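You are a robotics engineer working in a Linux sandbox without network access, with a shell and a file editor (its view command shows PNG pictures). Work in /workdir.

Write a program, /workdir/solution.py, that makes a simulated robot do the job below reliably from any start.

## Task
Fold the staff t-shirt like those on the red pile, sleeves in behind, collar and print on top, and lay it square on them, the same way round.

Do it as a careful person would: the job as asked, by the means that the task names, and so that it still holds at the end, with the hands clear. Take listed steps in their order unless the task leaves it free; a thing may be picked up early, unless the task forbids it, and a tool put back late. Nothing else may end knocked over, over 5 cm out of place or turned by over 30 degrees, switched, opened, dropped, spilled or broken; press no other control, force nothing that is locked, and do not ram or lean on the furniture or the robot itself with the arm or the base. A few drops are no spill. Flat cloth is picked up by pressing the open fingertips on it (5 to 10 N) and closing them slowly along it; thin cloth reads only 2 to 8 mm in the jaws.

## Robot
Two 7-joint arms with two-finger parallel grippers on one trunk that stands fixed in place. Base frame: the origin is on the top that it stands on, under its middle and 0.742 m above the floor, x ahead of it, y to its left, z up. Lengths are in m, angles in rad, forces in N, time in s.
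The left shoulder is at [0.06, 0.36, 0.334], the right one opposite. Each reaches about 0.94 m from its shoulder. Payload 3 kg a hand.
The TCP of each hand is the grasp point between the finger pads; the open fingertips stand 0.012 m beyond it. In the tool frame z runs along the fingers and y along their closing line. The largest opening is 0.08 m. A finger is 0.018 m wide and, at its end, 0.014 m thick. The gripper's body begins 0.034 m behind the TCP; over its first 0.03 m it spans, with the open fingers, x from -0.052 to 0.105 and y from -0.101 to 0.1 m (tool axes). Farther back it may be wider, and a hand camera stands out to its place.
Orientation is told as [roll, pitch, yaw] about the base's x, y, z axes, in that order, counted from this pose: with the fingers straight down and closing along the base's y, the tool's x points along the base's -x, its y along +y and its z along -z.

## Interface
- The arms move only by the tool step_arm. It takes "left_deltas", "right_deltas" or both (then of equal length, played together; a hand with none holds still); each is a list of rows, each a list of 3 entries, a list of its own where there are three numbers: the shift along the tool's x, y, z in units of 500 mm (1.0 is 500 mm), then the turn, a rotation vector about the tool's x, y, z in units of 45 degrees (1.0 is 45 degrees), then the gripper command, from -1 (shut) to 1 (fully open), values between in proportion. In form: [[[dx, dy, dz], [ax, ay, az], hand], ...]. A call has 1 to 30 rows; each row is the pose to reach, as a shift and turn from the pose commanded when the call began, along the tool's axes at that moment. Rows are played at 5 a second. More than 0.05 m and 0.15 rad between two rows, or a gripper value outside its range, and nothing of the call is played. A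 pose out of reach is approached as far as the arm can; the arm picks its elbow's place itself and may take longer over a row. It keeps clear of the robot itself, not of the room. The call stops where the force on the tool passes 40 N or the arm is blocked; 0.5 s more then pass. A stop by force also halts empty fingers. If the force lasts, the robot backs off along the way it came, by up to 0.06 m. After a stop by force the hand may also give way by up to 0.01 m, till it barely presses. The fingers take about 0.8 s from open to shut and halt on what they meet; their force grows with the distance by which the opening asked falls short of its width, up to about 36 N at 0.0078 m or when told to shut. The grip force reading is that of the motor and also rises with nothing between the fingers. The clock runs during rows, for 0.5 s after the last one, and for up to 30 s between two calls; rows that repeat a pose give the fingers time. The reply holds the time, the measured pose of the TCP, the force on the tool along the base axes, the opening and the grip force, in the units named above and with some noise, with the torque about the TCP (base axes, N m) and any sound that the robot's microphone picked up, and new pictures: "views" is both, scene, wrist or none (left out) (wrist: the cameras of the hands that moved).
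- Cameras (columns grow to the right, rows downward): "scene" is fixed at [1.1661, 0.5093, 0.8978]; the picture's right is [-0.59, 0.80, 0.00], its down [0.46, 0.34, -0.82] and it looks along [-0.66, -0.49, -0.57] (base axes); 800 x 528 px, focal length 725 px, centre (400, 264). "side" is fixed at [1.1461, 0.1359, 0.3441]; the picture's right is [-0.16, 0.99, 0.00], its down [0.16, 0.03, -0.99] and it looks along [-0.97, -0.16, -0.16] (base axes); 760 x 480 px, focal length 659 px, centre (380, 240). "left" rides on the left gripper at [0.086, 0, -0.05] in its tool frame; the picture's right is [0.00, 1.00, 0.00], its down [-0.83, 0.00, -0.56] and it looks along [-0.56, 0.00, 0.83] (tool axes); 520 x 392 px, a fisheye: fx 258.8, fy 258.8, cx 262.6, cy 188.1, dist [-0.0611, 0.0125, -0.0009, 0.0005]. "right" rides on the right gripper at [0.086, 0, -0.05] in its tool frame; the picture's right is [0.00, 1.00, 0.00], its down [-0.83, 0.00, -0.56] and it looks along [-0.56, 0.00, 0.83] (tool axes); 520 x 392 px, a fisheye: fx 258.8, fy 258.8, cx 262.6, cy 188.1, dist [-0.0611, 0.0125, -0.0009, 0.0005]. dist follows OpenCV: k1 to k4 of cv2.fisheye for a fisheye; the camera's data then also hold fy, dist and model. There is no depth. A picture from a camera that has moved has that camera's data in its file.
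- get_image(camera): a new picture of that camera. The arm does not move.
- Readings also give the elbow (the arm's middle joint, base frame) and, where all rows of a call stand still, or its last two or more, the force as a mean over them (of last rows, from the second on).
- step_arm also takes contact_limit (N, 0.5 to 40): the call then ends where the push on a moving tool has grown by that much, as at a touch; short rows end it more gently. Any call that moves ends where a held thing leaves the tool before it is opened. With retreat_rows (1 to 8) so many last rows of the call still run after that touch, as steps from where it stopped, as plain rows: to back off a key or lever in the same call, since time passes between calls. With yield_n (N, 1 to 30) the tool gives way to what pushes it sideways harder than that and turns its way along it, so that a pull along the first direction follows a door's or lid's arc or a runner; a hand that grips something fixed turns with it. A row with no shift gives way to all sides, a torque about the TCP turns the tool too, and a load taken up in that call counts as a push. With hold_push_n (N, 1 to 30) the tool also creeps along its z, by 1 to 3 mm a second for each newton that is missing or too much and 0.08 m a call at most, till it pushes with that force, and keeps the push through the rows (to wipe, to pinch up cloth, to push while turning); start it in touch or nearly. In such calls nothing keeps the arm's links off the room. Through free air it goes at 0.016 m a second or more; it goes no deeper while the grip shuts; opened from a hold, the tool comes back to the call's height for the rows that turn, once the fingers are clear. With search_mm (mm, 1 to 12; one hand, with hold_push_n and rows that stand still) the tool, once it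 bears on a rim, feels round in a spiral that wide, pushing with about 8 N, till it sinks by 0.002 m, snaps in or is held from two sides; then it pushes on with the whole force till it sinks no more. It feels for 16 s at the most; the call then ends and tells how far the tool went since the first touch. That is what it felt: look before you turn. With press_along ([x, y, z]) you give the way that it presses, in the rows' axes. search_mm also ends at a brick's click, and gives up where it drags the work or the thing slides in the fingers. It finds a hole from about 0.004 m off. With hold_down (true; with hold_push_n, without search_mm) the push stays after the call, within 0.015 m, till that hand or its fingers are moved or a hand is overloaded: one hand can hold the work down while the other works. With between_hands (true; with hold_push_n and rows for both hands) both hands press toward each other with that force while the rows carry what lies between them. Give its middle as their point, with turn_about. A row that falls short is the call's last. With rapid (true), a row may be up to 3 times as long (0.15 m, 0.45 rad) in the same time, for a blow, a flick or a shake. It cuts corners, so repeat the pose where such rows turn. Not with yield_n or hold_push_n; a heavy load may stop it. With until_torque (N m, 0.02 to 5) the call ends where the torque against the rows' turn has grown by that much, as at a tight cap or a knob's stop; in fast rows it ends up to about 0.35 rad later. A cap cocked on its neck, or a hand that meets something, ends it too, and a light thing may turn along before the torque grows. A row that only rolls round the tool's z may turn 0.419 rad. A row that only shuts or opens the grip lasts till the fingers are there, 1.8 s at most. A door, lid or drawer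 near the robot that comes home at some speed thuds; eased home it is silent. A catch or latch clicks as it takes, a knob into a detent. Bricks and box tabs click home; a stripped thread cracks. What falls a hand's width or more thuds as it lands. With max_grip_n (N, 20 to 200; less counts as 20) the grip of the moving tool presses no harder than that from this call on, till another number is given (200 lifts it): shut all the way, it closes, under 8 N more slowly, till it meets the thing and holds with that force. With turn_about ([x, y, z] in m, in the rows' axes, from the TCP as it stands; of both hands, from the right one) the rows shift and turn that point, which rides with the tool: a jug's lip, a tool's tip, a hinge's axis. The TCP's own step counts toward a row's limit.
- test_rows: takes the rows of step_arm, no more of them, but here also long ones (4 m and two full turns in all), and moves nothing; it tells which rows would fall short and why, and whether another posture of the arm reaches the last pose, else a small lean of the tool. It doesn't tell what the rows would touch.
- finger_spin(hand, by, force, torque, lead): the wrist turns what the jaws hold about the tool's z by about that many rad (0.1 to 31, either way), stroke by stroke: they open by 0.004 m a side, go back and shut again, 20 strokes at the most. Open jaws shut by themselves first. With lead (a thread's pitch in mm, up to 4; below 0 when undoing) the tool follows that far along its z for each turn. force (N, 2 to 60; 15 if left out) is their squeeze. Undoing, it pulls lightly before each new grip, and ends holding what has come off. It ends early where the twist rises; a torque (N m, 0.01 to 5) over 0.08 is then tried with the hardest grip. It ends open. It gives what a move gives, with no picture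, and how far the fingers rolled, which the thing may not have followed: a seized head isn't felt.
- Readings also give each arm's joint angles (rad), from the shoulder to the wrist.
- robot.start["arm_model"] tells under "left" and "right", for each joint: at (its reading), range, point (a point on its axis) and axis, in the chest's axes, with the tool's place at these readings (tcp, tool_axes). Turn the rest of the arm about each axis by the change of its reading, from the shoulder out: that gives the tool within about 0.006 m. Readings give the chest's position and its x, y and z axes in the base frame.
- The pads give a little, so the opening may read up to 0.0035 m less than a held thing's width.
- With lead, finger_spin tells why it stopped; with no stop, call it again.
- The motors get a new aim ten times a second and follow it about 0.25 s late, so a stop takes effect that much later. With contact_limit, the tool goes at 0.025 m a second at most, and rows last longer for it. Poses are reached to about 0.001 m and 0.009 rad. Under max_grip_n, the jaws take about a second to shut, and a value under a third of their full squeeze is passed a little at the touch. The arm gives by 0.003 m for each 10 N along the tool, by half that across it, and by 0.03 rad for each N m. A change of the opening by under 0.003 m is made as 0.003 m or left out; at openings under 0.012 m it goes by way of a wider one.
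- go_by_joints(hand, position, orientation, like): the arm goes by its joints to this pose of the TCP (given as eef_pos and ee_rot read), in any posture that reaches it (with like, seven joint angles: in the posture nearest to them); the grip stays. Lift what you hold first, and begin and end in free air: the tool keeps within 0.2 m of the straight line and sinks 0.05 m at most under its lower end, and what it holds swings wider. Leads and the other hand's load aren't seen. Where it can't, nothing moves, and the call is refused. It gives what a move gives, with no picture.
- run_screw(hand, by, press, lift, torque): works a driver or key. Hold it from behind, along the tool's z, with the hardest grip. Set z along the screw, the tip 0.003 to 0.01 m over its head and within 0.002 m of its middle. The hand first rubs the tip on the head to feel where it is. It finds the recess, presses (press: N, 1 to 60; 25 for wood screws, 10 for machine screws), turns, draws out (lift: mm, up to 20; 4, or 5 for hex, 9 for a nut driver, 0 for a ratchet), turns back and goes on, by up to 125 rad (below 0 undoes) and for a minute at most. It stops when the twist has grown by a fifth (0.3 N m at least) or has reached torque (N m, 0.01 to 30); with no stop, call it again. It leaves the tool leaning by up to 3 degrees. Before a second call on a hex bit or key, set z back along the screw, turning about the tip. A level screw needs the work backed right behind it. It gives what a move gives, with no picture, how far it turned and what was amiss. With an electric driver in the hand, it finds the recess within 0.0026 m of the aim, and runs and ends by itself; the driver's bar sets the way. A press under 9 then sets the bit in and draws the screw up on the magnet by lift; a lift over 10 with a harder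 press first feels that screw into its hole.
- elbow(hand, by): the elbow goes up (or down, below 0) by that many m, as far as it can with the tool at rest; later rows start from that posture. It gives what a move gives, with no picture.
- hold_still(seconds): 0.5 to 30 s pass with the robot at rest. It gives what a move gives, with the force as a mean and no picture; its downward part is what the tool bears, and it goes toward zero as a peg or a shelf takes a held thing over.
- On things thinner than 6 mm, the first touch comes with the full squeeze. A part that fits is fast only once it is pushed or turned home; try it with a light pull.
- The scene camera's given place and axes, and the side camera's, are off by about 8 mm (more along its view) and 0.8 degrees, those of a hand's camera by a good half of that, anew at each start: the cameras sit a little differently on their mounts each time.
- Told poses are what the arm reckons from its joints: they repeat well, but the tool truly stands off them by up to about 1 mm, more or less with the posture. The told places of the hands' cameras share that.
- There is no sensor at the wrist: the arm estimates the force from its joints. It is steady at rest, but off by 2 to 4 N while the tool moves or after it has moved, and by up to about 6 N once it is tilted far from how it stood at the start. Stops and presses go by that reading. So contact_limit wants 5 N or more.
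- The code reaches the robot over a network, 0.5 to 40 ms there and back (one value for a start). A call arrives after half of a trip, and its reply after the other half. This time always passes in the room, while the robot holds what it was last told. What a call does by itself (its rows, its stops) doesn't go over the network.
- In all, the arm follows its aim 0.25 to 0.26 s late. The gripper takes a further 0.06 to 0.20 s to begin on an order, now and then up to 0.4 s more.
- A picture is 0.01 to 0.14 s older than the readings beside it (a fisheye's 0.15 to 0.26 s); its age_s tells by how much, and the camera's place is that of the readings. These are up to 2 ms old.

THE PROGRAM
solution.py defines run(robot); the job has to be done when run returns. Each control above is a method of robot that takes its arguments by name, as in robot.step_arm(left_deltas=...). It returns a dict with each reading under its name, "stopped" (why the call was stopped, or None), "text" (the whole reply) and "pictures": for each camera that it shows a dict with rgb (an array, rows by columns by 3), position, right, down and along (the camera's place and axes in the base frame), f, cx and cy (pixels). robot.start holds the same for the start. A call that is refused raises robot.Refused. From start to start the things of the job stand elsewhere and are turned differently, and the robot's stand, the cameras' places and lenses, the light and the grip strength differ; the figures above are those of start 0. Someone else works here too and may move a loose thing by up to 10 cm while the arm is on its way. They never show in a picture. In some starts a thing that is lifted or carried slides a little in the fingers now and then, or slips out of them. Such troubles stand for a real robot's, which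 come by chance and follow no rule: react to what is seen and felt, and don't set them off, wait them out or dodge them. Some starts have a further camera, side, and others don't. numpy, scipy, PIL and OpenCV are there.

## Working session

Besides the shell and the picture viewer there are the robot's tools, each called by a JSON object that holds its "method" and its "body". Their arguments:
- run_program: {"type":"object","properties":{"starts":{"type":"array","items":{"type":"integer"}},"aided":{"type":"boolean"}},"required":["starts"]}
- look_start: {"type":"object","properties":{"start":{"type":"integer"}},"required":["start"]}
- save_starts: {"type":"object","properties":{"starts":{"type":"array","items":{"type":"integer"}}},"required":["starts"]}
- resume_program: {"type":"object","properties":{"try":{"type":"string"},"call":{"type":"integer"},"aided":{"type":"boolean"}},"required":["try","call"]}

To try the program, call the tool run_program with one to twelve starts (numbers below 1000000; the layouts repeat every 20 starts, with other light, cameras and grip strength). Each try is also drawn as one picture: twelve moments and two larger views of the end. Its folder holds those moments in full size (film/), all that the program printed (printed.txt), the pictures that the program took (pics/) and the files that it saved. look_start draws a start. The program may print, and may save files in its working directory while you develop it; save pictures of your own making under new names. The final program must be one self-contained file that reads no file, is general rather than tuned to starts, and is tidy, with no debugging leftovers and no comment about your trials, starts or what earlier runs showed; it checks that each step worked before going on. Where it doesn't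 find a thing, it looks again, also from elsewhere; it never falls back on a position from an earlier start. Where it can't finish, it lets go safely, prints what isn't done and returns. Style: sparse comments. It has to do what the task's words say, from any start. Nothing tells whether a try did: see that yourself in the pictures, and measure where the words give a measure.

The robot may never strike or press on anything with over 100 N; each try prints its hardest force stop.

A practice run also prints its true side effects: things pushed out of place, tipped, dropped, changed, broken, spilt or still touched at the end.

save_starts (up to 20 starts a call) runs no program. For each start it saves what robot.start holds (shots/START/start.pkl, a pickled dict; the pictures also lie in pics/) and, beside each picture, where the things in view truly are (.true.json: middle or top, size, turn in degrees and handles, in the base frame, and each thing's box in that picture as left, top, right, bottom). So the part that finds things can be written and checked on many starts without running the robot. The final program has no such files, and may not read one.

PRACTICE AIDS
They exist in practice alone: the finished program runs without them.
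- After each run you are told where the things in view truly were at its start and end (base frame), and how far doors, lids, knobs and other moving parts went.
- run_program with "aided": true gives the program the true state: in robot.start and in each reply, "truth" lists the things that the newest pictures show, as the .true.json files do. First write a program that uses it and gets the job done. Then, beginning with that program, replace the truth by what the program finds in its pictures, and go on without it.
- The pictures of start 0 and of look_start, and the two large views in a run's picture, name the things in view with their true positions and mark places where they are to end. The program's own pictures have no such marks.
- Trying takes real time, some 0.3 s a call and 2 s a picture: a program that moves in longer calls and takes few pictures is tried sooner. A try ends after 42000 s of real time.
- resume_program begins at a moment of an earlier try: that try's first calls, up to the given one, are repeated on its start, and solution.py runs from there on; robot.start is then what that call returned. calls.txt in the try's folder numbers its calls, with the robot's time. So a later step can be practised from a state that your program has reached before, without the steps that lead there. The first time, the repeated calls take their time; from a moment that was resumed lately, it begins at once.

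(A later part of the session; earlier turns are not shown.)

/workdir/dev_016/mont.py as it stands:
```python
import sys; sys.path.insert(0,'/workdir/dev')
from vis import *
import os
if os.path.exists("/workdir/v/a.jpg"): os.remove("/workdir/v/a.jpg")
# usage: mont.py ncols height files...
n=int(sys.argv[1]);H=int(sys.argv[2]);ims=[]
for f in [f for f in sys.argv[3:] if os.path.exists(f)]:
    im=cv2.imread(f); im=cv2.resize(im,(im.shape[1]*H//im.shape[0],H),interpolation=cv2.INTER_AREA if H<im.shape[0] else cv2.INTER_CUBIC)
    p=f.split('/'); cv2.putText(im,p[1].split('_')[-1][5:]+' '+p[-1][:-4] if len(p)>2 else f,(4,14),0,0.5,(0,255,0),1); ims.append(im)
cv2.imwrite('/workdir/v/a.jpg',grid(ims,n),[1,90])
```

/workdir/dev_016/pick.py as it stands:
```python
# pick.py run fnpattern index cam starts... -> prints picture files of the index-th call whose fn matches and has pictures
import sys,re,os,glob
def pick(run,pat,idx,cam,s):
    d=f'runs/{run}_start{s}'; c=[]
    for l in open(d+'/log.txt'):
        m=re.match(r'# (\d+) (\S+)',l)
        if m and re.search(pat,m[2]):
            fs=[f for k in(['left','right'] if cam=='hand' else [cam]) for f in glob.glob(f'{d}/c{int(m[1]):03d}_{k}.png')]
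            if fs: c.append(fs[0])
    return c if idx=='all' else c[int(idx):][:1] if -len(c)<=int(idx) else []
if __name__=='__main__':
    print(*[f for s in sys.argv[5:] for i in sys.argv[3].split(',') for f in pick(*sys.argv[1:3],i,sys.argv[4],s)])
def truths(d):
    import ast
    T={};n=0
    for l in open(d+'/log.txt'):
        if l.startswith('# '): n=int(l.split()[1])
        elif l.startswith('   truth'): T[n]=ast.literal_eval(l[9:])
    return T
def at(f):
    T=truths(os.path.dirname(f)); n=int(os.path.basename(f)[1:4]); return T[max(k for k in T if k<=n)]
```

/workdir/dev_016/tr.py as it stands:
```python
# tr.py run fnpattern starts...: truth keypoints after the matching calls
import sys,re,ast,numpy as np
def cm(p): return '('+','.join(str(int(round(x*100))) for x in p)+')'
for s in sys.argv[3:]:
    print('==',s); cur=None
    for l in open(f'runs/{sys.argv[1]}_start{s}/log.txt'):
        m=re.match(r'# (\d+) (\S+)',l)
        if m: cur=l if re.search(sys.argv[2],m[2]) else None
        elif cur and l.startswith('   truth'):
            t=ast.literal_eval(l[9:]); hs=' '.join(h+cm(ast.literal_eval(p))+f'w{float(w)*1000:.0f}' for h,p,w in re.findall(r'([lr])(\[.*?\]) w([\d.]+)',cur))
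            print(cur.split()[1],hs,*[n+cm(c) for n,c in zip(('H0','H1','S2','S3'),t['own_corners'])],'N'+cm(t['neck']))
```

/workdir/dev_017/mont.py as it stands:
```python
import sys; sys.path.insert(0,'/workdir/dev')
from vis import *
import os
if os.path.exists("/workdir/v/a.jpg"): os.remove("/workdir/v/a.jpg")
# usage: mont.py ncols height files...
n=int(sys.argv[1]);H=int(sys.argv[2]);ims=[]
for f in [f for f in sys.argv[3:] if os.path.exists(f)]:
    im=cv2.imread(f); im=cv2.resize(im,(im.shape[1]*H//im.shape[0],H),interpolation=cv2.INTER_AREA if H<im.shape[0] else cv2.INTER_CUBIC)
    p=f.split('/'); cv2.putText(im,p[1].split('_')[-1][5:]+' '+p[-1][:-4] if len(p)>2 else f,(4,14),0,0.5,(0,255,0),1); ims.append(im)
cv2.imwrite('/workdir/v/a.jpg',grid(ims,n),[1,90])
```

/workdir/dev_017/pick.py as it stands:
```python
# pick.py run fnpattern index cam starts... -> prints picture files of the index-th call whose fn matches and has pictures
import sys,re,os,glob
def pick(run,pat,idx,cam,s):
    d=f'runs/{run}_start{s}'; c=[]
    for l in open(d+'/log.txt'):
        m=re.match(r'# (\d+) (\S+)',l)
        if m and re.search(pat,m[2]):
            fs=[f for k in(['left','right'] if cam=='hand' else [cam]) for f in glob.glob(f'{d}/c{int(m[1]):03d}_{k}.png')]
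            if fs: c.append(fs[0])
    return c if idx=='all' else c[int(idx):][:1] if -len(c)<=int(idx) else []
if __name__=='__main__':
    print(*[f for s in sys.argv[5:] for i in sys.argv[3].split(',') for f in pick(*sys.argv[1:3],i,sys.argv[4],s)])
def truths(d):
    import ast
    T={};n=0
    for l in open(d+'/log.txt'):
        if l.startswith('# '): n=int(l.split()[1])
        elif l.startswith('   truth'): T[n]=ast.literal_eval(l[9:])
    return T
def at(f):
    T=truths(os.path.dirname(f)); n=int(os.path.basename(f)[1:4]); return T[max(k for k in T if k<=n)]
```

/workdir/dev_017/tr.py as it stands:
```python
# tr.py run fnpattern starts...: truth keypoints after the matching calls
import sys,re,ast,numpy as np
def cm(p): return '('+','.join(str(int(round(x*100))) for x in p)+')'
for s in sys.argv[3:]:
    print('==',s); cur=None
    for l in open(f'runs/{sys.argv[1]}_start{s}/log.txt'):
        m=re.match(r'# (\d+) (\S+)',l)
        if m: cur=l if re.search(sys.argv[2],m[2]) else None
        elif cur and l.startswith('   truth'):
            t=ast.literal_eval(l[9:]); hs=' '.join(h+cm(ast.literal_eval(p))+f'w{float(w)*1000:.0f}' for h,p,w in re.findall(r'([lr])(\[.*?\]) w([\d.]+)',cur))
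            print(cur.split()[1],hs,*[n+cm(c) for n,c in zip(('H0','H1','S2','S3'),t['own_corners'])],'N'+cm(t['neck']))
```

View /workdir/v/a.jpg

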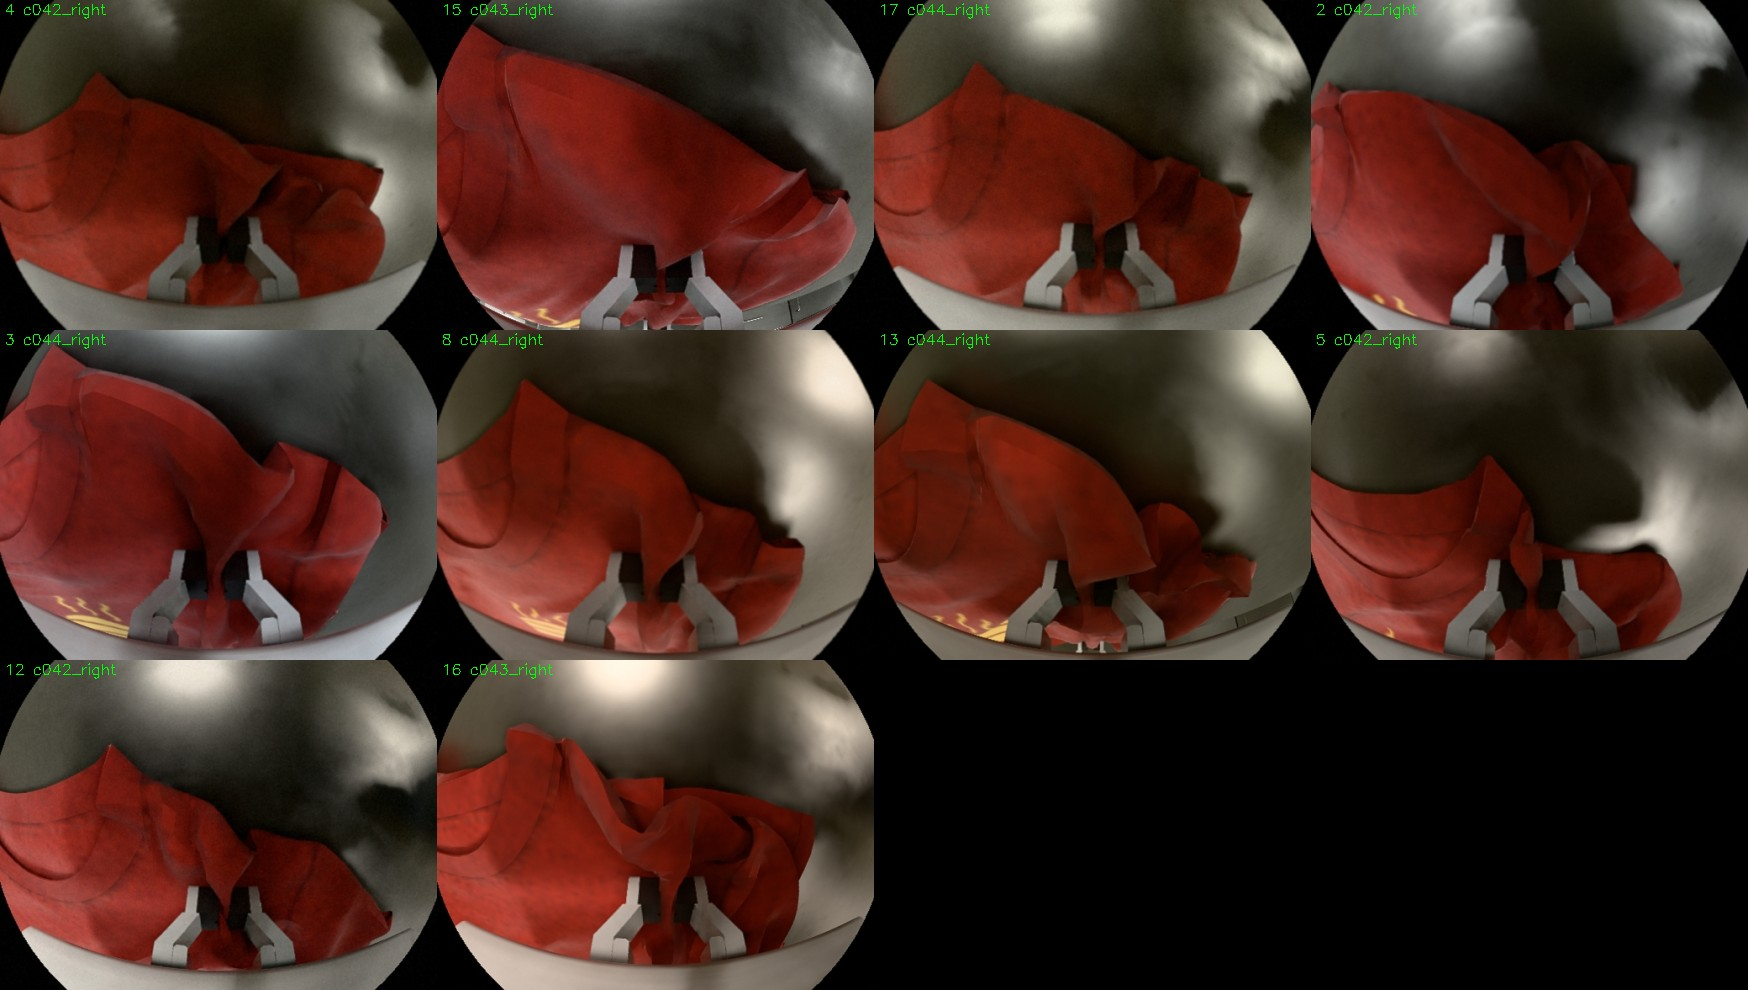

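```bash
cd /workdir && python3 dev/st.py 017 'look/photo|pinch/shut' 4 15 17 2 3 8 13 5 12 16 | cut -c1-200 | sed 's/{.*//'; python3 dev/st.py 016 'look/photo|pinch' 2 5 12 17 4 16 3 19 15| cut -c1-200
```

```text
== 4 4 
34  l(62.7,72.2,36.0) r(22.3,2.8,37.0) H0(1.4,-23.6,3.8) H1(6.1,22.1,-0.1) S2(16.5,21.5,1.2) S3(19.9,-21.0,4.1) N(3.7,-1.7,0.3)
42  l(32.8,12.0,1.6) r(9.1,12.4,1.6) H0(1.9,-23.1,3.8) H1(6.2,21.6,-0.1) S2(16.8,20.8,1.2) S3(20.3,-20.3,4.1) N(3.7,-0.4,0.3)
50  l(62.8,72.0,35.8) r(21.1,-22.1,41.2) H0(21.3,-13.0,3.8) H1(28.9,-25.9,4.6) S2(13.3,-26.7,4.2) S3(11.3,-17.8,3.7) N(1.3,-25.2,3.9)
== 15 15 
36  l(19.9,-1.5,37.0) r(-4.8,-69.0,36.1) H0(0.7,-24.2,3.3) H1(2.6,21.8,-0.7) S2(7.9,19.4,-0.2) S3(16.1,-21.2,3.6) N(-1.0,-1.1,2.6)
43  l(29.1,13.2,1.0) r(6.3,12.2,0.9) H0(0.7,-23.9,3.3) H1(2.7,21.0,-0.7) S2(8.2,18.6,-0.2) S3(16.2,-20.9,3.6) N(-0.9,-0.4,2.0)
52  l(30.9,64.3,35.6) r(11.8,-12.5,41.0) H0(10.7,-8.7,3.3) H1(20.9,-22.1,5.0) S2(4.5,-20.5,3.9) S3(1.4,-11.9,3.2) N(-9.6,-18.7,3.3)
== 17 17 
36  l(74.4,56.0,36.0) r(22.2,2.0,37.1) H0(1.0,-22.4,3.3) H1(5.2,22.8,-0.5) S2(14.8,22.6,1.1) S3(15.3,-18.5,3.6) N(0.8,-1.4,-0.5)
44  l(31.3,12.7,1.0) r(6.8,12.7,1.1) H0(1.5,-22.1,3.3) H1(5.1,21.9,-0.4) S2(14.9,22.0,1.2) S3(15.7,-17.9,3.6) N(0.8,-0.1,-0.5)
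52  l(74.6,55.8,35.8) r(9.3,-26.4,40.7) H0(15.2,-21.3,3.3) H1(14.1,-31.3,3.8) S2(-0.2,-25.5,3.7) S3(1.5,-19.7,3.2) N(-11.5,-20.6,3.3)
== 2 2 
35  l(71.5,61.6,36.0) r(22.3,2.3,37.1) H0(3.8,-24.5,4.0) H1(3.0,18.2,0.4) S2(14.4,23.5,2.2) S3(17.8,-21.9,4.3) N(-0.5,-4.5,1.1)
42  l(29.3,9.5,1.7) r(6.7,13.1,1.8) H0(3.2,-24.1,4.0) H1(3.0,16.8,0.4) S2(13.1,22.8,2.4) S3(18.3,-21.1,4.3) N(-0.5,-3.7,0.8)
50  l(71.3,61.6,35.8) r(21.4,-22.5,41.4) H0(12.7,-17.3,4.1) H1(1.4,-15.4,4.1) S2(9.0,-21.8,4.3) S3(18.0,-14.6,3.9) N(4.0,-29.7,4.0)
== 3 3 
36  l(46.0,65.7,36.0) r(21.7,5.3,37.1) H0(0.8,-22.8,3.6) H1(4.3,20.3,1.0) S2(12.7,20.8,1.3) S3(15.5,-20.4,3.9) N(-0.3,-1.8,2.6)
44  l(29.9,11.3,1.3) r(6.8,11.3,1.3) H0(0.7,-22.6,3.7) H1(4.0,18.9,1.1) S2(12.6,19.7,1.3) S3(15.6,-20.3,3.9) N(-0.4,-1.1,2.0)
52  l(45.9,65.8,35.7) r(11.9,-21.9,41.0) H0(-5.7,-17.5,3.8) H1(-3.4,-11.6,3.5) S2(-0.6,-23.5,4.5) S3(3.3,-16.6,3.5) N(-9.1,-14.0,3.6)
== 8 8 
36  l(20.1,-1.4,37.1) r(0.4,-66.1,36.2) H0(3.2,-21.8,3.6) H1(6.7,22.0,-0.7) S2(16.2,21.9,0.8) S3(14.1,-22.9,3.6) N(0.7,-0.0,-0.7)
44  l(33.5,11.3,1.0) r(6.8,13.0,0.9) H0(3.2,-21.1,3.6) H1(6.4,20.3,-0.7) S2(16.3,20.9,0.6) S3(14.4,-22.1,3.6) N(0.7,2.0,-0.7)
53  l(24.6,69.8,35.9) r(17.3,-28.1,40.6) H0(0.8,-29.4,3.2) H1(-0.2,-22.2,3.6) S2(4.8,-32.9,4.2) S3(7.9,-25.8,3.2) N(-5.6,-24.3,3.2)
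== 13 13 
36  l(20.7,-0.8,37.1) r(7.5,-73.9,36.0) H0(1.3,-20.5,3.6) H1(7.0,23.2,0.0) S2(9.5,26.4,-0.8) S3(15.3,-18.9,3.5) N(0.5,-0.2,1.4)
44  l(31.2,14.8,0.9) r(6.8,13.9,0.9) H0(1.1,-19.8,3.7) H1(6.8,21.4,0.3) S2(9.2,25.5,-0.8) S3(15.3,-18.4,3.5) N(0.7,1.7,0.8)
53  l(19.5,63.5,35.7) r(17.7,-12.2,40.8) H0(-3.7,-19.4,3.7) H1(1.4,-11.2,3.6) S2(7.2,-20.8,4.0) S3(3.8,-12.1,3.1) N(-6.0,-15.2,3.0)
== 5 5 
34  l(60.1,70.2,36.0) r(22.3,3.3,37.0) H0(2.2,-17.4,3.4) H1(10.0,25.6,-0.6) S2(20.1,26.5,-0.6) S3(21.3,-18.7,4.4) N(3.7,3.7,-0.3)
42  l(31.1,16.4,1.2) r(6.9,14.9,1.1) H0(2.1,-17.2,3.4) H1(9.4,24.4,-0.3) S2(20.5,26.1,-0.6) S3(21.3,-18.4,4.6) N(3.7,6.0,-0.4)
50  l(60.1,70.2,35.8) r(21.7,-29.6,40.8) H0(6.3,-28.5,3.4) H1(10.3,-25.3,3.9) S2(19.4,-30.9,6.4) S3(10.5,-27.2,3.5) N(3.6,-26.1,3.4)
== 12 12 
34  l(79.8,43.8,36.0) r(21.9,1.6,37.1) H0(1.1,-20.9,3.5) H1(6.0,24.8,0.1) S2(11.4,28.9,-0.5) S3(17.1,-16.1,3.8) N(1.4,2.0,-0.2)
42  l(31.5,16.5,1.2) r(6.9,16.4,1.3) H0(1.3,-20.6,3.5) H1(5.8,22.9,-0.1) S2(11.4,28.7,-0.5) S3(17.2,-15.7,3.9) N(1.3,3.8,-0.3)
50  l(79.6,43.8,36.0) r(19.7,-23.6,40.9) H0(8.4,-17.8,3.5) H1(4.8,-16.2,3.9) S2(13.3,-26.3,5.1) S3(8.3,-19.3,3.4) N(-0.8,-22.3,3.5)
== 16 16 
36  l(77.6,49.6,36.0) r(22.2,1.8,37.1) H0(4.4,-22.7,3.8) H1(2.7,20.7,0.4) S2(17.2,22.8,3.4) S3(18.1,-18.5,4.5) N(0.7,-1.9,2.1)
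43  l(29.2,13.5,1.6) r(7.0,12.6,1.6) H0(4.1,-22.5,3.8) H1(2.6,19.1,0.4) S2(17.1,22.2,3.1) S3(18.4,-17.7,4.4) N(0.9,-0.6,2.2)
51  l(77.5,49.6,35.9) r(18.4,-22.6,41.2) H0(7.4,-18.5,5.3) H1(2.6,-17.6,3.8) S2(13.7,-20.8,7.0) S3(10.2,-18.1,3.8) N(-1.1,-23.9,4.1)
== 2 2 {'d': 0.145, 's': 0.009, 'p': 0, 'o': 0.05, 'push': 5, 'n': 1, 'cs': 0, 'beta': 1.25, 'ro': 0.05}
== 5 5 {'d': 0.145, 's': 0.015, 'p': 0, 'o': 0.05, 'push': 8, 'n': 1, 'cs': 0.004, 'beta': 1.25, 'ro': 0.05}
== 12 12 {'d': 0.145, 's': 0.009, 'p': 0.3, 'o': 0.05, 'push': 11, 'n': 1, 'cs': 0.004, 'beta': 1.25, 'ro': 0.05}
== 17 17 {'d': 0.145, 's': 0.015, 'p': 0.3, 'o': 0.05, 'push': 5, 'n': 3, 'cs': 0, 'beta': 1.25, 'ro': 0.05}
== 4 4 {'d': 0.145, 's': 0.009, 'p': 0, 'o': 0.05, 'push': 8, 'n': 3, 'cs': 0, 'beta': 1.25, 'ro': 0.05}
31  l(62.4,72.3,36.0) r(22.3,2.9,36.9) H0(5.0,-26.6,3.8) H1(7.6,14.0,0.3) S2(17.4,24.0,-0.2) S3(18.9,-20.3,4.8) N(1.8,0.8,0.1)
32  r(8.2,14.5,3.5) H0(5.0,-26.6,3.8) H1(7.6,14.0,0.3) S2(17.4,24.0,-0.2) S3(18.9,-20.3,4.8) N(1.8,0.8,0.1)
33  l(30.9,12.9,3.2) H0(5.0,-26.6,3.8) H1(7.6,14.0,0.3) S2(17.4,24.0,-0.2) S3(18.9,-20.3,4.8) N(1.8,0.8,0.1)
34  l(30.4,12.9,1.6) r(8.0,14.5,1.6) H0(5.0,-26.6,3.8) H1(7.4,14.0,-0.1) S2(17.4,24.0,-0.2) S3(18.9,-20.3,4.8) N(1.8,0.8,0.1)
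35  l(30.4,12.8,1.6) r(8.0,14.5,1.6) H0(4.8,-26.2,3.8) H1(7.0,14.7,-0.2) S2(17.9,24.1,-0.2) S3(19.1,-19.1,4.7) N(1.7,2.8,0.1)
44  l(62.8,72.2,35.7) r(21.4,-22.3,40.6) H0(11.8,-16.2,4.3) H1(3.5,-11.5,4.2) S2(15.1,-23.8,4.5) S3(12.4,-16.7,3.7) N(3.0,-24.1,3.8)
== 16 16 {'d': 0.145, 's': 0.015, 'p': 0, 'o': 0.05, 'push': 11, 'n': 3, 'cs': 0.004, 'beta': 1.25, 'ro': 0.05}
== 3 3 {'d': 0.145, 's': 0.009, 'p': 0, 'o': 0.05, 'push': 11, 'n': 1, 'cs': 0, 'beta': 1.25, 'ro': 0.05}
33  l(46.1,65.7,35.7) r(21.7,5.1,36.5) H0(1.2,-24.1,3.5) H1(1.4,18.1,0.6) S2(12.2,19.3,0.1) S3(19.4,-17.9,3.9) N(1.8,0.6,2.0)
35  r(6.0,14.2,3.2) H0(1.2,-24.1,3.5) H1(1.4,18.1,0.5) S2(12.2,19.3,0.1) S3(19.4,-17.9,3.9) N(1.8,0.6,2.0)
36  l(29.7,13.5,3.2) H0(1.2,-24.1,3.5) H1(1.4,18.1,0.5) S2(12.2,19.3,0.1) S3(19.4,-17.9,3.9) N(1.8,0.6,2.0)
37  l(29.2,13.5,1.3) r(6.1,14.2,1.2) H0(1.2,-24.1,3.5) H1(1.7,18.0,0.9) S2(12.2,19.3,0.0) S3(19.4,-17.9,3.9) N(1.8,0.6,2.0)
38  l(29.1,13.5,1.3) r(6.1,14.1,1.2) H0(1.4,-23.8,3.5) H1(2.9,16.2,1.6) S2(12.2,18.5,-0.2) S3(19.6,-17.1,3.9) N(1.7,2.3,1.6)
47  l(46.2,65.9,35.7) r(11.9,-21.9,40.9) H0(4.2,-14.5,3.5) H1(0.2,-5.1,3.5) S2(1.5,-24.9,5.1) S3(6.3,-19.1,3.5) N(-5.4,-15.1,3.9)
== 19 19 {'d': 0.145, 's': 0.015, 'p': 0, 'o': 0.05, 'push': 5, 'n': 3, 'cs': 0.004, 'beta': 1.25, 'ro': 0.05}
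34  l(22.1,1.7,37.1) r(23.0,-84.1,36.2) H0(8.3,-24.0,4.0) H1(2.1,16.0,0.9) S2(12.2,22.3,0.0) S3(18.7,-18.9,4.5) N(3.2,-0.7,0.9)
36  r(7.9,15.2,3.8) H0(8.3,-24.0,4.0) H1(2.1,16.0,0.9) S2(12.2,22.3,0.0) S3(18.7,-18.9,4.5) N(3.2,-0.7,0.9)
37  l(30.0,14.9,4.0) H0(8.3,-24.0,4.0) H1(2.1,16.0,0.9) S2(12.2,22.3,0.0) S3(18.7,-18.9,4.5) N(3.2,-0.7,0.9)
38  l(29.5,14.8,2.2) r(8.4,15.2,2.3) H0(8.3,-24.0,4.0) H1(2.2,16.0,0.9) S2(12.1,22.2,0.0) S3(18.7,-18.9,4.5) N(3.2,-0.7,0.9)
39  l(29.3,14.9,1.8) r(8.7,15.2,1.9) H0(8.3,-23.9,4.0) H1(2.9,16.2,1.3) S2(12.0,22.2,0.1) S3(18.7,-18.7,4.4) N(3.1,-0.1,0.8)
43  r(9.4,15.2,3.7) H0(8.2,-23.7,4.0) H1(6.7,16.6,0.1) S2(14.8,16.3,0.0) S3(18.9,-18.4,4.4) N(2.9,0.3,0.7)
44  l(29.9,14.9,3.8) H0(8.2,-23.7,4.0) H1(6.7,16.6,0.1) S2(14.8,16.3,0.0) S3(18.9,-18.4,4.4) N(2.9,0.3,0.7)
45  l(29.4,14.8,2.1) r(10.0,15.2,2.2) H0(8.2,-23.7,4.0) H1(6.8,16.5,0.1) S2(14.9,16.3,0.0) S3(18.9,-18.4,4.4) N(2.9,0.3,0.7)
46  l(29.4,14.9,1.8) r(10.1,15.2,2.2) H0(8.2,-23.2,4.0) H1(7.0,15.2,0.1) S2(14.9,16.5,0.0) S3(19.0,-17.7,4.5) N(3.1,1.7,0.8)
55  l(-1.3,51.5,35.8) r(18.0,-27.1,41.6) H0(31.2,-18.3,3.1) H1(28.6,-36.5,6.9) S2(10.7,-28.0,4.8) S3(12.2,-28.8,3.9) N(0.8,-34.0,4.0)
== 15 15 {'d': 0.145, 's': 0.009, 'p': 0.3, 'o': 0.05, 'push': 8, 'n': 3, 'cs': 0.004, 'beta': 1.25, 'ro': 0.05}
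34  l(19.9,-1.5,37.0) r(-5.1,-69.1,35.7) H0(2.8,-26.5,3.3) H1(2.8,15.6,-0.7) S2(14.0,22.4,-0.7) S3(15.1,-18.2,3.6) N(4.1,1.4,1.9)
36  r(5.7,14.4,3.4) H0(2.8,-26.5,3.3) H1(2.8,15.6,-0.7) S2(14.0,22.4,-0.7) S3(15.1,-18.2,3.6) N(4.1,1.4,1.9)
37  l(28.5,14.1,3.3) H0(2.8,-26.5,3.3) H1(2.8,15.6,-0.7) S2(14.0,22.4,-0.7) S3(15.1,-18.2,3.6) N(4.1,1.4,1.9)
38  l(27.9,14.2,1.0) r(5.9,14.5,1.6) H0(2.8,-26.5,3.3) H1(2.8,15.6,-0.7) S2(14.0,22.4,-0.7) S3(15.1,-18.2,3.6) N(4.1,1.4,1.9)
39  l(27.9,14.1,1.0) r(6.1,14.5,1.0) H0(2.9,-26.1,3.3) H1(3.3,15.8,-0.7) S2(14.3,22.1,-0.7) S3(15.7,-17.4,3.6) N(3.7,2.7,2.2)
49  l(30.6,64.3,35.7) r(11.7,-12.6,40.9) H0(0.1,-12.4,3.3) H1(-6.0,-4.8,3.2) S2(7.5,-16.9,4.1) S3(5.3,-12.5,3.2) N(-5.5,-17.3,3.6)
```

```bash
cd /workdir && python3 dev/mont.py 4 330 $(for s in 4 15 17 8 12 16; do python3 dev/pick.py 017 'lay_on_pile$' 0 scene $s;  python3 dev/pick.py 017 'lay_on_pile$' 1 scene $s; python3 dev/pick.py 017 'lay_on_pile$' 0 right $s; python3 dev/pick.py 017 'lay_on_pile$' 0 left $s; done); python3 dev/st.py 017 'lay_on' 4 17 8 12 | cut -c1-200 | sed 's/{.*//'
```

```text
== 4 4 
43  l(21.7,10.9,33.2) r(-0.8,19.5,33.6) H0(-11.3,6.7,3.8) H1(17.8,16.0,6.0) S2(5.5,20.0,13.1) S3(6.1,0.5,4.1) N(-5.2,19.7,19.4)
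44  l(14.1,16.2,57.2) r(-10.0,16.3,57.6) H0(8.7,15.4,8.3) H1(11.4,21.9,29.5) S2(-4.2,20.4,37.3) S3(-2.7,16.2,8.8) N(-14.4,18.1,43.5)
45  l(14.0,7.2,55.2) r(-10.0,7.4,55.6) H0(7.7,7.3,6.7) H1(10.7,12.5,27.8) S2(-4.3,11.2,35.2) S3(-3.0,6.7,6.9) N(-14.3,9.3,41.5)
46  l(13.7,-14.7,33.2) r(-10.3,-14.6,33.6) H0(7.0,4.5,4.3) H1(10.5,-9.9,6.8) S2(-4.1,-12.1,13.1) S3(-3.4,3.3,4.4) N(-15.0,-14.9,19.6)
47  l(14.0,12.6,6.4) r(-10.1,12.6,6.6) H0(7.4,4.7,3.8) H1(10.1,-10.0,4.7) S2(-4.9,-5.5,4.2) S3(-3.7,3.5,3.7) N(-15.6,0.2,3.8)
48  l(14.0,12.6,6.2) r(-10.1,12.6,6.6) H0(7.4,4.7,3.8) H1(10.1,-10.0,4.6) S2(-4.9,-5.5,4.2) S3(-3.7,3.5,3.7) N(-15.6,0.0,3.9)
49  l(16.9,16.3,11.5) r(-6.2,12.9,12.5) H0(7.4,4.7,3.8) H1(10.1,-10.0,4.6) S2(-4.9,-5.5,4.2) S3(-3.7,3.5,3.7) N(-15.6,0.0,3.9)
51  H0(7.4,4.7,3.8) H1(10.1,-10.0,4.6) S2(-4.9,-5.5,4.2) S3(-3.7,3.5,3.7) N(-15.6,0.0,3.9)
== 17 17 
45  l(22.7,24.8,32.9) r(-1.8,21.0,33.2) H0(-2.5,4.0,3.3) H1(18.9,27.2,5.3) S2(4.0,24.1,12.2) S3(10.8,10.3,3.8) N(-6.4,19.0,18.7)
46  l(14.6,16.2,56.8) r(-10.1,16.2,57.2) H0(9.1,15.4,7.9) H1(12.0,21.8,29.3) S2(-3.7,19.7,36.4) S3(-3.9,15.5,8.4) N(-14.9,18.7,43.0)
47  l(14.6,7.2,54.8) r(-10.1,7.2,55.1) H0(9.3,4.4,6.1) H1(11.5,11.4,27.3) S2(-3.8,10.6,34.3) S3(-3.5,5.8,6.5) N(-15.0,9.4,40.9)
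48  l(14.5,-9.0,32.9) r(-10.2,-14.7,33.1) H0(9.5,2.7,4.0) H1(10.3,-6.9,5.7) S2(-4.2,-11.4,12.2) S3(-3.6,2.2,3.7) N(-15.2,-17.4,19.1)
49  l(14.7,12.4,6.0) r(-10.1,12.5,6.2) H0(9.9,2.9,3.3) H1(10.4,-7.1,3.8) S2(-4.6,-3.5,3.8) S3(-3.8,2.4,3.2) N(-16.4,-0.3,3.3)
50  l(14.6,12.5,5.8) r(-10.2,12.5,6.2) H0(9.9,2.9,3.3) H1(10.4,-7.1,3.8) S2(-4.6,-3.6,3.7) S3(-3.8,2.4,3.2) N(-16.5,-0.5,3.3)
51  l(16.8,16.3,11.3) r(-6.7,13.6,12.2) H0(9.9,2.9,3.3) H1(10.4,-7.1,3.8) S2(-4.6,-3.6,3.7) S3(-3.8,2.4,3.2) N(-16.5,-0.5,3.3)
53  H0(9.9,2.9,3.3) H1(10.4,-7.1,3.8) S2(-4.6,-3.6,3.7) S3(-3.8,2.4,3.2) N(-16.5,-0.5,3.3)
== 8 8 
45  l(16.3,28.8,32.7) r(-10.6,25.5,33.0) H0(-9.9,8.6,3.7) H1(-11.0,24.4,23.5) S2(-4.4,27.4,12.1) S3(1.3,9.8,3.5) N(-14.8,24.2,20.0)
46  l(15.9,16.0,56.7) r(-11.1,16.4,57.0) H0(-10.3,22.6,19.0) H1(-11.6,16.7,47.3) S2(-4.6,18.8,36.1) S3(-4.6,17.4,9.4) N(-16.0,18.2,44.4)
47  r(-11.2,16.4,57.0) H0(-10.6,20.5,18.7) H1(-11.6,16.5,47.3) S2(-4.6,19.0,36.1) S3(-4.8,14.5,9.3) N(-16.0,18.1,44.3)
48  l(15.9,7.1,54.7) r(-11.3,7.5,54.9) H0(-9.8,12.1,16.9) H1(-11.4,7.6,45.3) S2(-4.4,9.8,34.1) S3(-4.1,6.0,7.6) N(-15.6,9.5,42.4)
49  l(15.3,-12.0,32.8) r(-11.6,-14.6,33.0) H0(-10.0,-3.5,4.0) H1(-12.1,-14.3,23.5) S2(-5.2,-11.8,12.4) S3(-3.5,1.9,3.6) N(-16.7,-13.1,20.6)
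50  l(15.7,12.2,5.7) r(-11.3,12.6,6.0) H0(-9.9,-3.0,3.2) H1(-12.3,4.0,3.8) S2(-5.3,-5.6,4.2) S3(-3.6,1.9,3.2) N(-17.1,1.0,3.2)
51  l(15.7,12.2,5.7) r(-11.3,12.5,6.0) H0(-9.9,-3.1,3.1) H1(-12.3,3.8,3.5) S2(-5.4,-5.8,4.1) S3(-3.6,1.8,3.0) N(-17.2,0.7,3.1)
52  l(18.9,16.5,10.2) r(-9.9,15.3,12.3) H0(-9.9,-3.1,3.2) H1(-12.3,3.8,3.6) S2(-5.4,-5.8,4.2) S3(-3.6,1.8,3.2) N(-17.2,0.7,3.2)
54  H0(-9.9,-3.1,3.2) H1(-12.3,3.8,3.6) S2(-5.4,-5.8,4.2) S3(-3.6,1.8,3.2) N(-17.2,0.7,3.2)
== 12 12 
43  l(18.3,21.2,33.1) r(-6.6,23.2,33.3) H0(-13.1,5.5,3.5) H1(-6.6,23.4,24.9) S2(1.0,25.0,13.3) S3(3.2,7.8,3.9) N(-11.8,21.6,19.3)
44  l(14.4,16.1,57.0) r(-10.5,16.4,57.2) H0(-5.4,26.1,17.5) H1(-10.0,17.7,48.8) S2(-2.7,19.9,37.2) S3(-7.0,15.6,9.2) N(-15.3,17.2,43.4)
45  l(14.3,7.0,55.0) r(-10.7,7.5,55.2) H0(-4.6,15.7,15.4) H1(-10.2,8.5,46.7) S2(-2.8,10.6,35.1) S3(-6.6,4.7,7.2) N(-15.4,8.3,41.4)
46  l(13.9,-14.9,33.0) r(-11.1,-14.5,33.2) H0(-5.9,2.3,5.8) H1(-10.7,-13.4,24.8) S2(-3.3,-11.0,13.2) S3(-7.0,1.8,3.6) N(-15.8,-14.4,19.3)
47  l(14.4,12.4,6.1) r(-10.6,12.7,6.2) H0(-6.8,3.5,3.5) H1(-10.3,5.5,3.9) S2(-2.6,-5.4,5.1) S3(-7.0,1.8,3.4) N(-16.3,-0.1,3.5)
48  l(14.6,12.3,6.1) r(-10.6,12.7,6.2) H0(-6.8,3.4,3.5) H1(-10.2,5.3,3.9) S2(-2.6,-5.5,5.1) S3(-7.0,1.8,3.4) N(-16.3,-0.3,3.5)
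49  l(14.6,15.6,12.2) r(-9.3,15.1,12.7) H0(-6.8,3.4,3.5) H1(-10.2,5.3,3.9) S2(-2.6,-5.5,5.1) S3(-7.0,1.8,3.4) N(-16.3,-0.3,3.5)
51  H0(-6.8,3.4,3.5) H1(-10.2,5.3,3.9) S2(-2.6,-5.5,5.1) S3(-7.0,1.8,3.4) N(-16.3,-0.3,3.5)
```

View /workdir/v/a.jpg

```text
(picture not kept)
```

```bash
cd /workdir && python3 dev/mont.py 5 300 $(for s in 9 19 13; do python3 dev/pick.py 017 'look/photo' 6 right $s;  python3 dev/pick.py 017 'look/photo' 6 left $s; python3 dev/pick.py 017 'pinch/shut' 1 left $s; python3 dev/pick.py 017 'pinch/shut' 1 right $s; python3 dev/pick.py 017 'halve' 0 scene $s; done); for s in 9 19 13 8; do grep -h '^collar\|^neck\|^pinch\|^flips\|^halve\|^spread' runs/017_start$s/log.txt | cut -c1-170 | sed -n '2,9p'; done; python3 dev/tr.py 017 'pinch/shut|halve' 9 19 | cut -c1-200
```

```text
spread [0.3, 0.29, -0.0039] -15.0 0.6998 [0.2487, -0.4576] [0.2454, -0.4276]
collar 1.8559
neck [0.3158, 0.3043, -0.0039] -28.8838 [-0.0056, 0.0118] [0.4609, 0.4386, 0.0] [0.2025, 0.1262, 0.0]
collar 1.9396
neck [0.3243, 0.3043, -0.0039] -26.8757 [0.0016, 0.0165] [0.4671, 0.4391, 0.0] [0.2147, 0.124, 0.0]
pinch {'left': ([0.474, 0.423, -0.004], -1.16, 0.0, 0.0, 0.0), 'right': ([0.231, 0.117, -0.004], -0.42, 0.12, 0.0, 0.0)}
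flips {'left': 0, 'right': 0}
halve [0.22, 0.08, -0.005] -5.0 0.1994 0.6111
spread [0.33, 0.32, 0.0001] -15.0 0.7091 [0.312, -0.4477] [0.306, -0.4181]
collar 0.7145
neck [0.318, 0.3192, 0.0001] -38.5357 [-0.0202, -0.0163] [0.4771, 0.4592, 0.0] [0.2262, 0.1311, 0.0]
collar 0.6953
neck [0.3289, 0.3273, 0.0001] -37.2614 [-0.0157, -0.0036] [0.487, 0.463, 0.0] [0.2378, 0.1406, 0.0]
pinch {'left': ([0.495, 0.447, 0.0], -1.11, 0.0, 0.0, 0.0), 'right': ([0.255, 0.136, 0.0], -0.26, 0.0, 0.0, 0.0)}
flips {'left': 0, 'right': 0}
halve [0.28, 0.18, -0.005] -10.0 0.1994 0.6111
spread [0.3, 0.31, -0.0087] -10.0 0.6958 [0.2699, -0.455] [0.2657, -0.425]
collar 1.6331
neck [0.301, 0.3235, -0.0087] -36.0914 [-0.0163, 0.0033] [0.4446, 0.4672, 0.0] [0.1909, 0.1528, 0.0]
collar 1.5816
neck [0.3029, 0.3227, -0.0087] -34.2639 [-0.0143, 0.0036] [0.4465, 0.4663, 0.0] [0.1952, 0.1479, 0.0]
pinch {'left': ([0.455, 0.45, -0.009], -1.08, 0.0, 0.0, 0.0), 'right': ([0.212, 0.141, -0.009], -0.4, 0.12, -0.04, 0.0)}
flips {'left': 0, 'right': 0}
halve [0.22, 0.04, -0.005] 5.0 0.1994 0.6111
spread [0.3, 0.29, -0.0107] -15.0 0.7008 [0.3329, -0.4431] [0.326, -0.4137]
collar 1.5964
neck [0.2974, 0.2892, -0.0107] -25.8833 [-0.0124, -0.011] [0.4406, 0.4329, 0.0] [0.206, 0.0956, 0.0]
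collar 1.6528
neck [0.2992, 0.2879, -0.0107] -23.5049 [-0.0102, -0.0111] [0.4411, 0.4349, 0.0] [0.2107, 0.0899, 0.0]
pinch {'left': ([0.45, 0.419, -0.011], -1.07, 0.0, 0.0, 0.0), 'right': ([0.228, 0.084, -0.011], -0.32, 0.0, 0.0, 0.0)}
flips {'left': 0, 'right': 0}
halve [0.24, -0.04, -0.005] 10.0 0.1924 0.6111
== 9
8 l(31,17,1)w6 H0(42,20,0) H1(44,9,0) S2(30,19,1) S3(49,17,0) N(38,0,0)
28 l(48,42,1)w2 r(23,11,1)w3 H0(43,-22,4) H1(36,-1,0) S2(53,50,1) S3(18,-2,0) N(29,29,0)
29 l(35,28,68)w2 r(31,-11,68)w3 H0(34,-8,10) H1(31,32,19) S2(35,32,58) S3(29,-15,55) N(25,2,55)
30 l(21,30,67)w2 r(17,-10,67)w3 H0(23,-7,8) H1(18,35,17) S2(20,33,56) S3(17,-15,54) N(9,4,54)
31 l(53,27,44)w2 r(49,-13,44)w3 H0(29,-5,0) H1(48,33,0) S2(52,30,34) S3(48,-18,31) N(41,2,31)
32 l(62,24,31)w2 r(59,-15,31)w3 H0(29,-5,0) H1(50,34,1) S2(62,28,20) S3(57,-19,17) N(53,-2,17)
33 l(30,27,2)w2 r(26,-12,7)w3 H0(29,-5,0) H1(50,34,1) S2(33,31,1) S3(33,-19,4) N(28,0,0)
34 l(30,27,2)w40 r(26,-12,7)w40 H0(29,-5,0) H1(50,34,1) S2(33,31,1) S3(33,-19,4) N(28,0,0)
43 l(59,18,1)w6 r(30,22,1)w8 H0(29,-4,0) H1(51,33,1) S2(32,30,1) S3(34,-19,4) N(28,1,0)
== 19
8 l(38,20,2)w4 H0(49,23,0) H1(51,12,0) S2(37,22,2) S3(56,20,0) N(46,2,0)
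28 l(49,45,2)w4 r(25,14,2)w3 H0(57,-24,0) H1(38,3,0) S2(54,53,1) S3(22,4,2) N(33,31,0)
29 l(42,37,68)w4 r(36,-2,68)w3 H0(38,-3,9) H1(49,36,15) S2(39,42,58) S3(35,-2,52) N(36,17,64)
30 l(29,40,67)w4 r(22,0,66)w3 H0(30,0,6) H1(30,44,12) S2(25,45,57) S3(20,0,50) N(21,20,63)
31 l(60,34,44)w4 r(54,-5,43)w3 H0(31,1,0) H1(49,41,1) S2(57,40,34) S3(51,-4,27) N(52,14,40)
32 l(72,34,31)w4 r(65,-5,30)w3 H0(32,0,0) H1(49,41,1) S2(70,38,20) S3(63,-6,15) N(65,14,26)
33 l(40,39,2)w4 r(33,0,7)w3 H0(32,0,0) H1(49,42,1) S2(46,41,2) S3(46,-2,5) N(32,19,1)
34 l(40,39,2)w40 r(33,1,7)w40 H0(32,0,0) H1(49,42,1) S2(46,41,2) S3(46,-1,5) N(31,20,0)
42 l(65,29,2)w4 r(40,33,2)w4 H0(32,2,0) H1(49,42,1) S2(47,42,2) S3(47,0,3) N(32,22,0)
```

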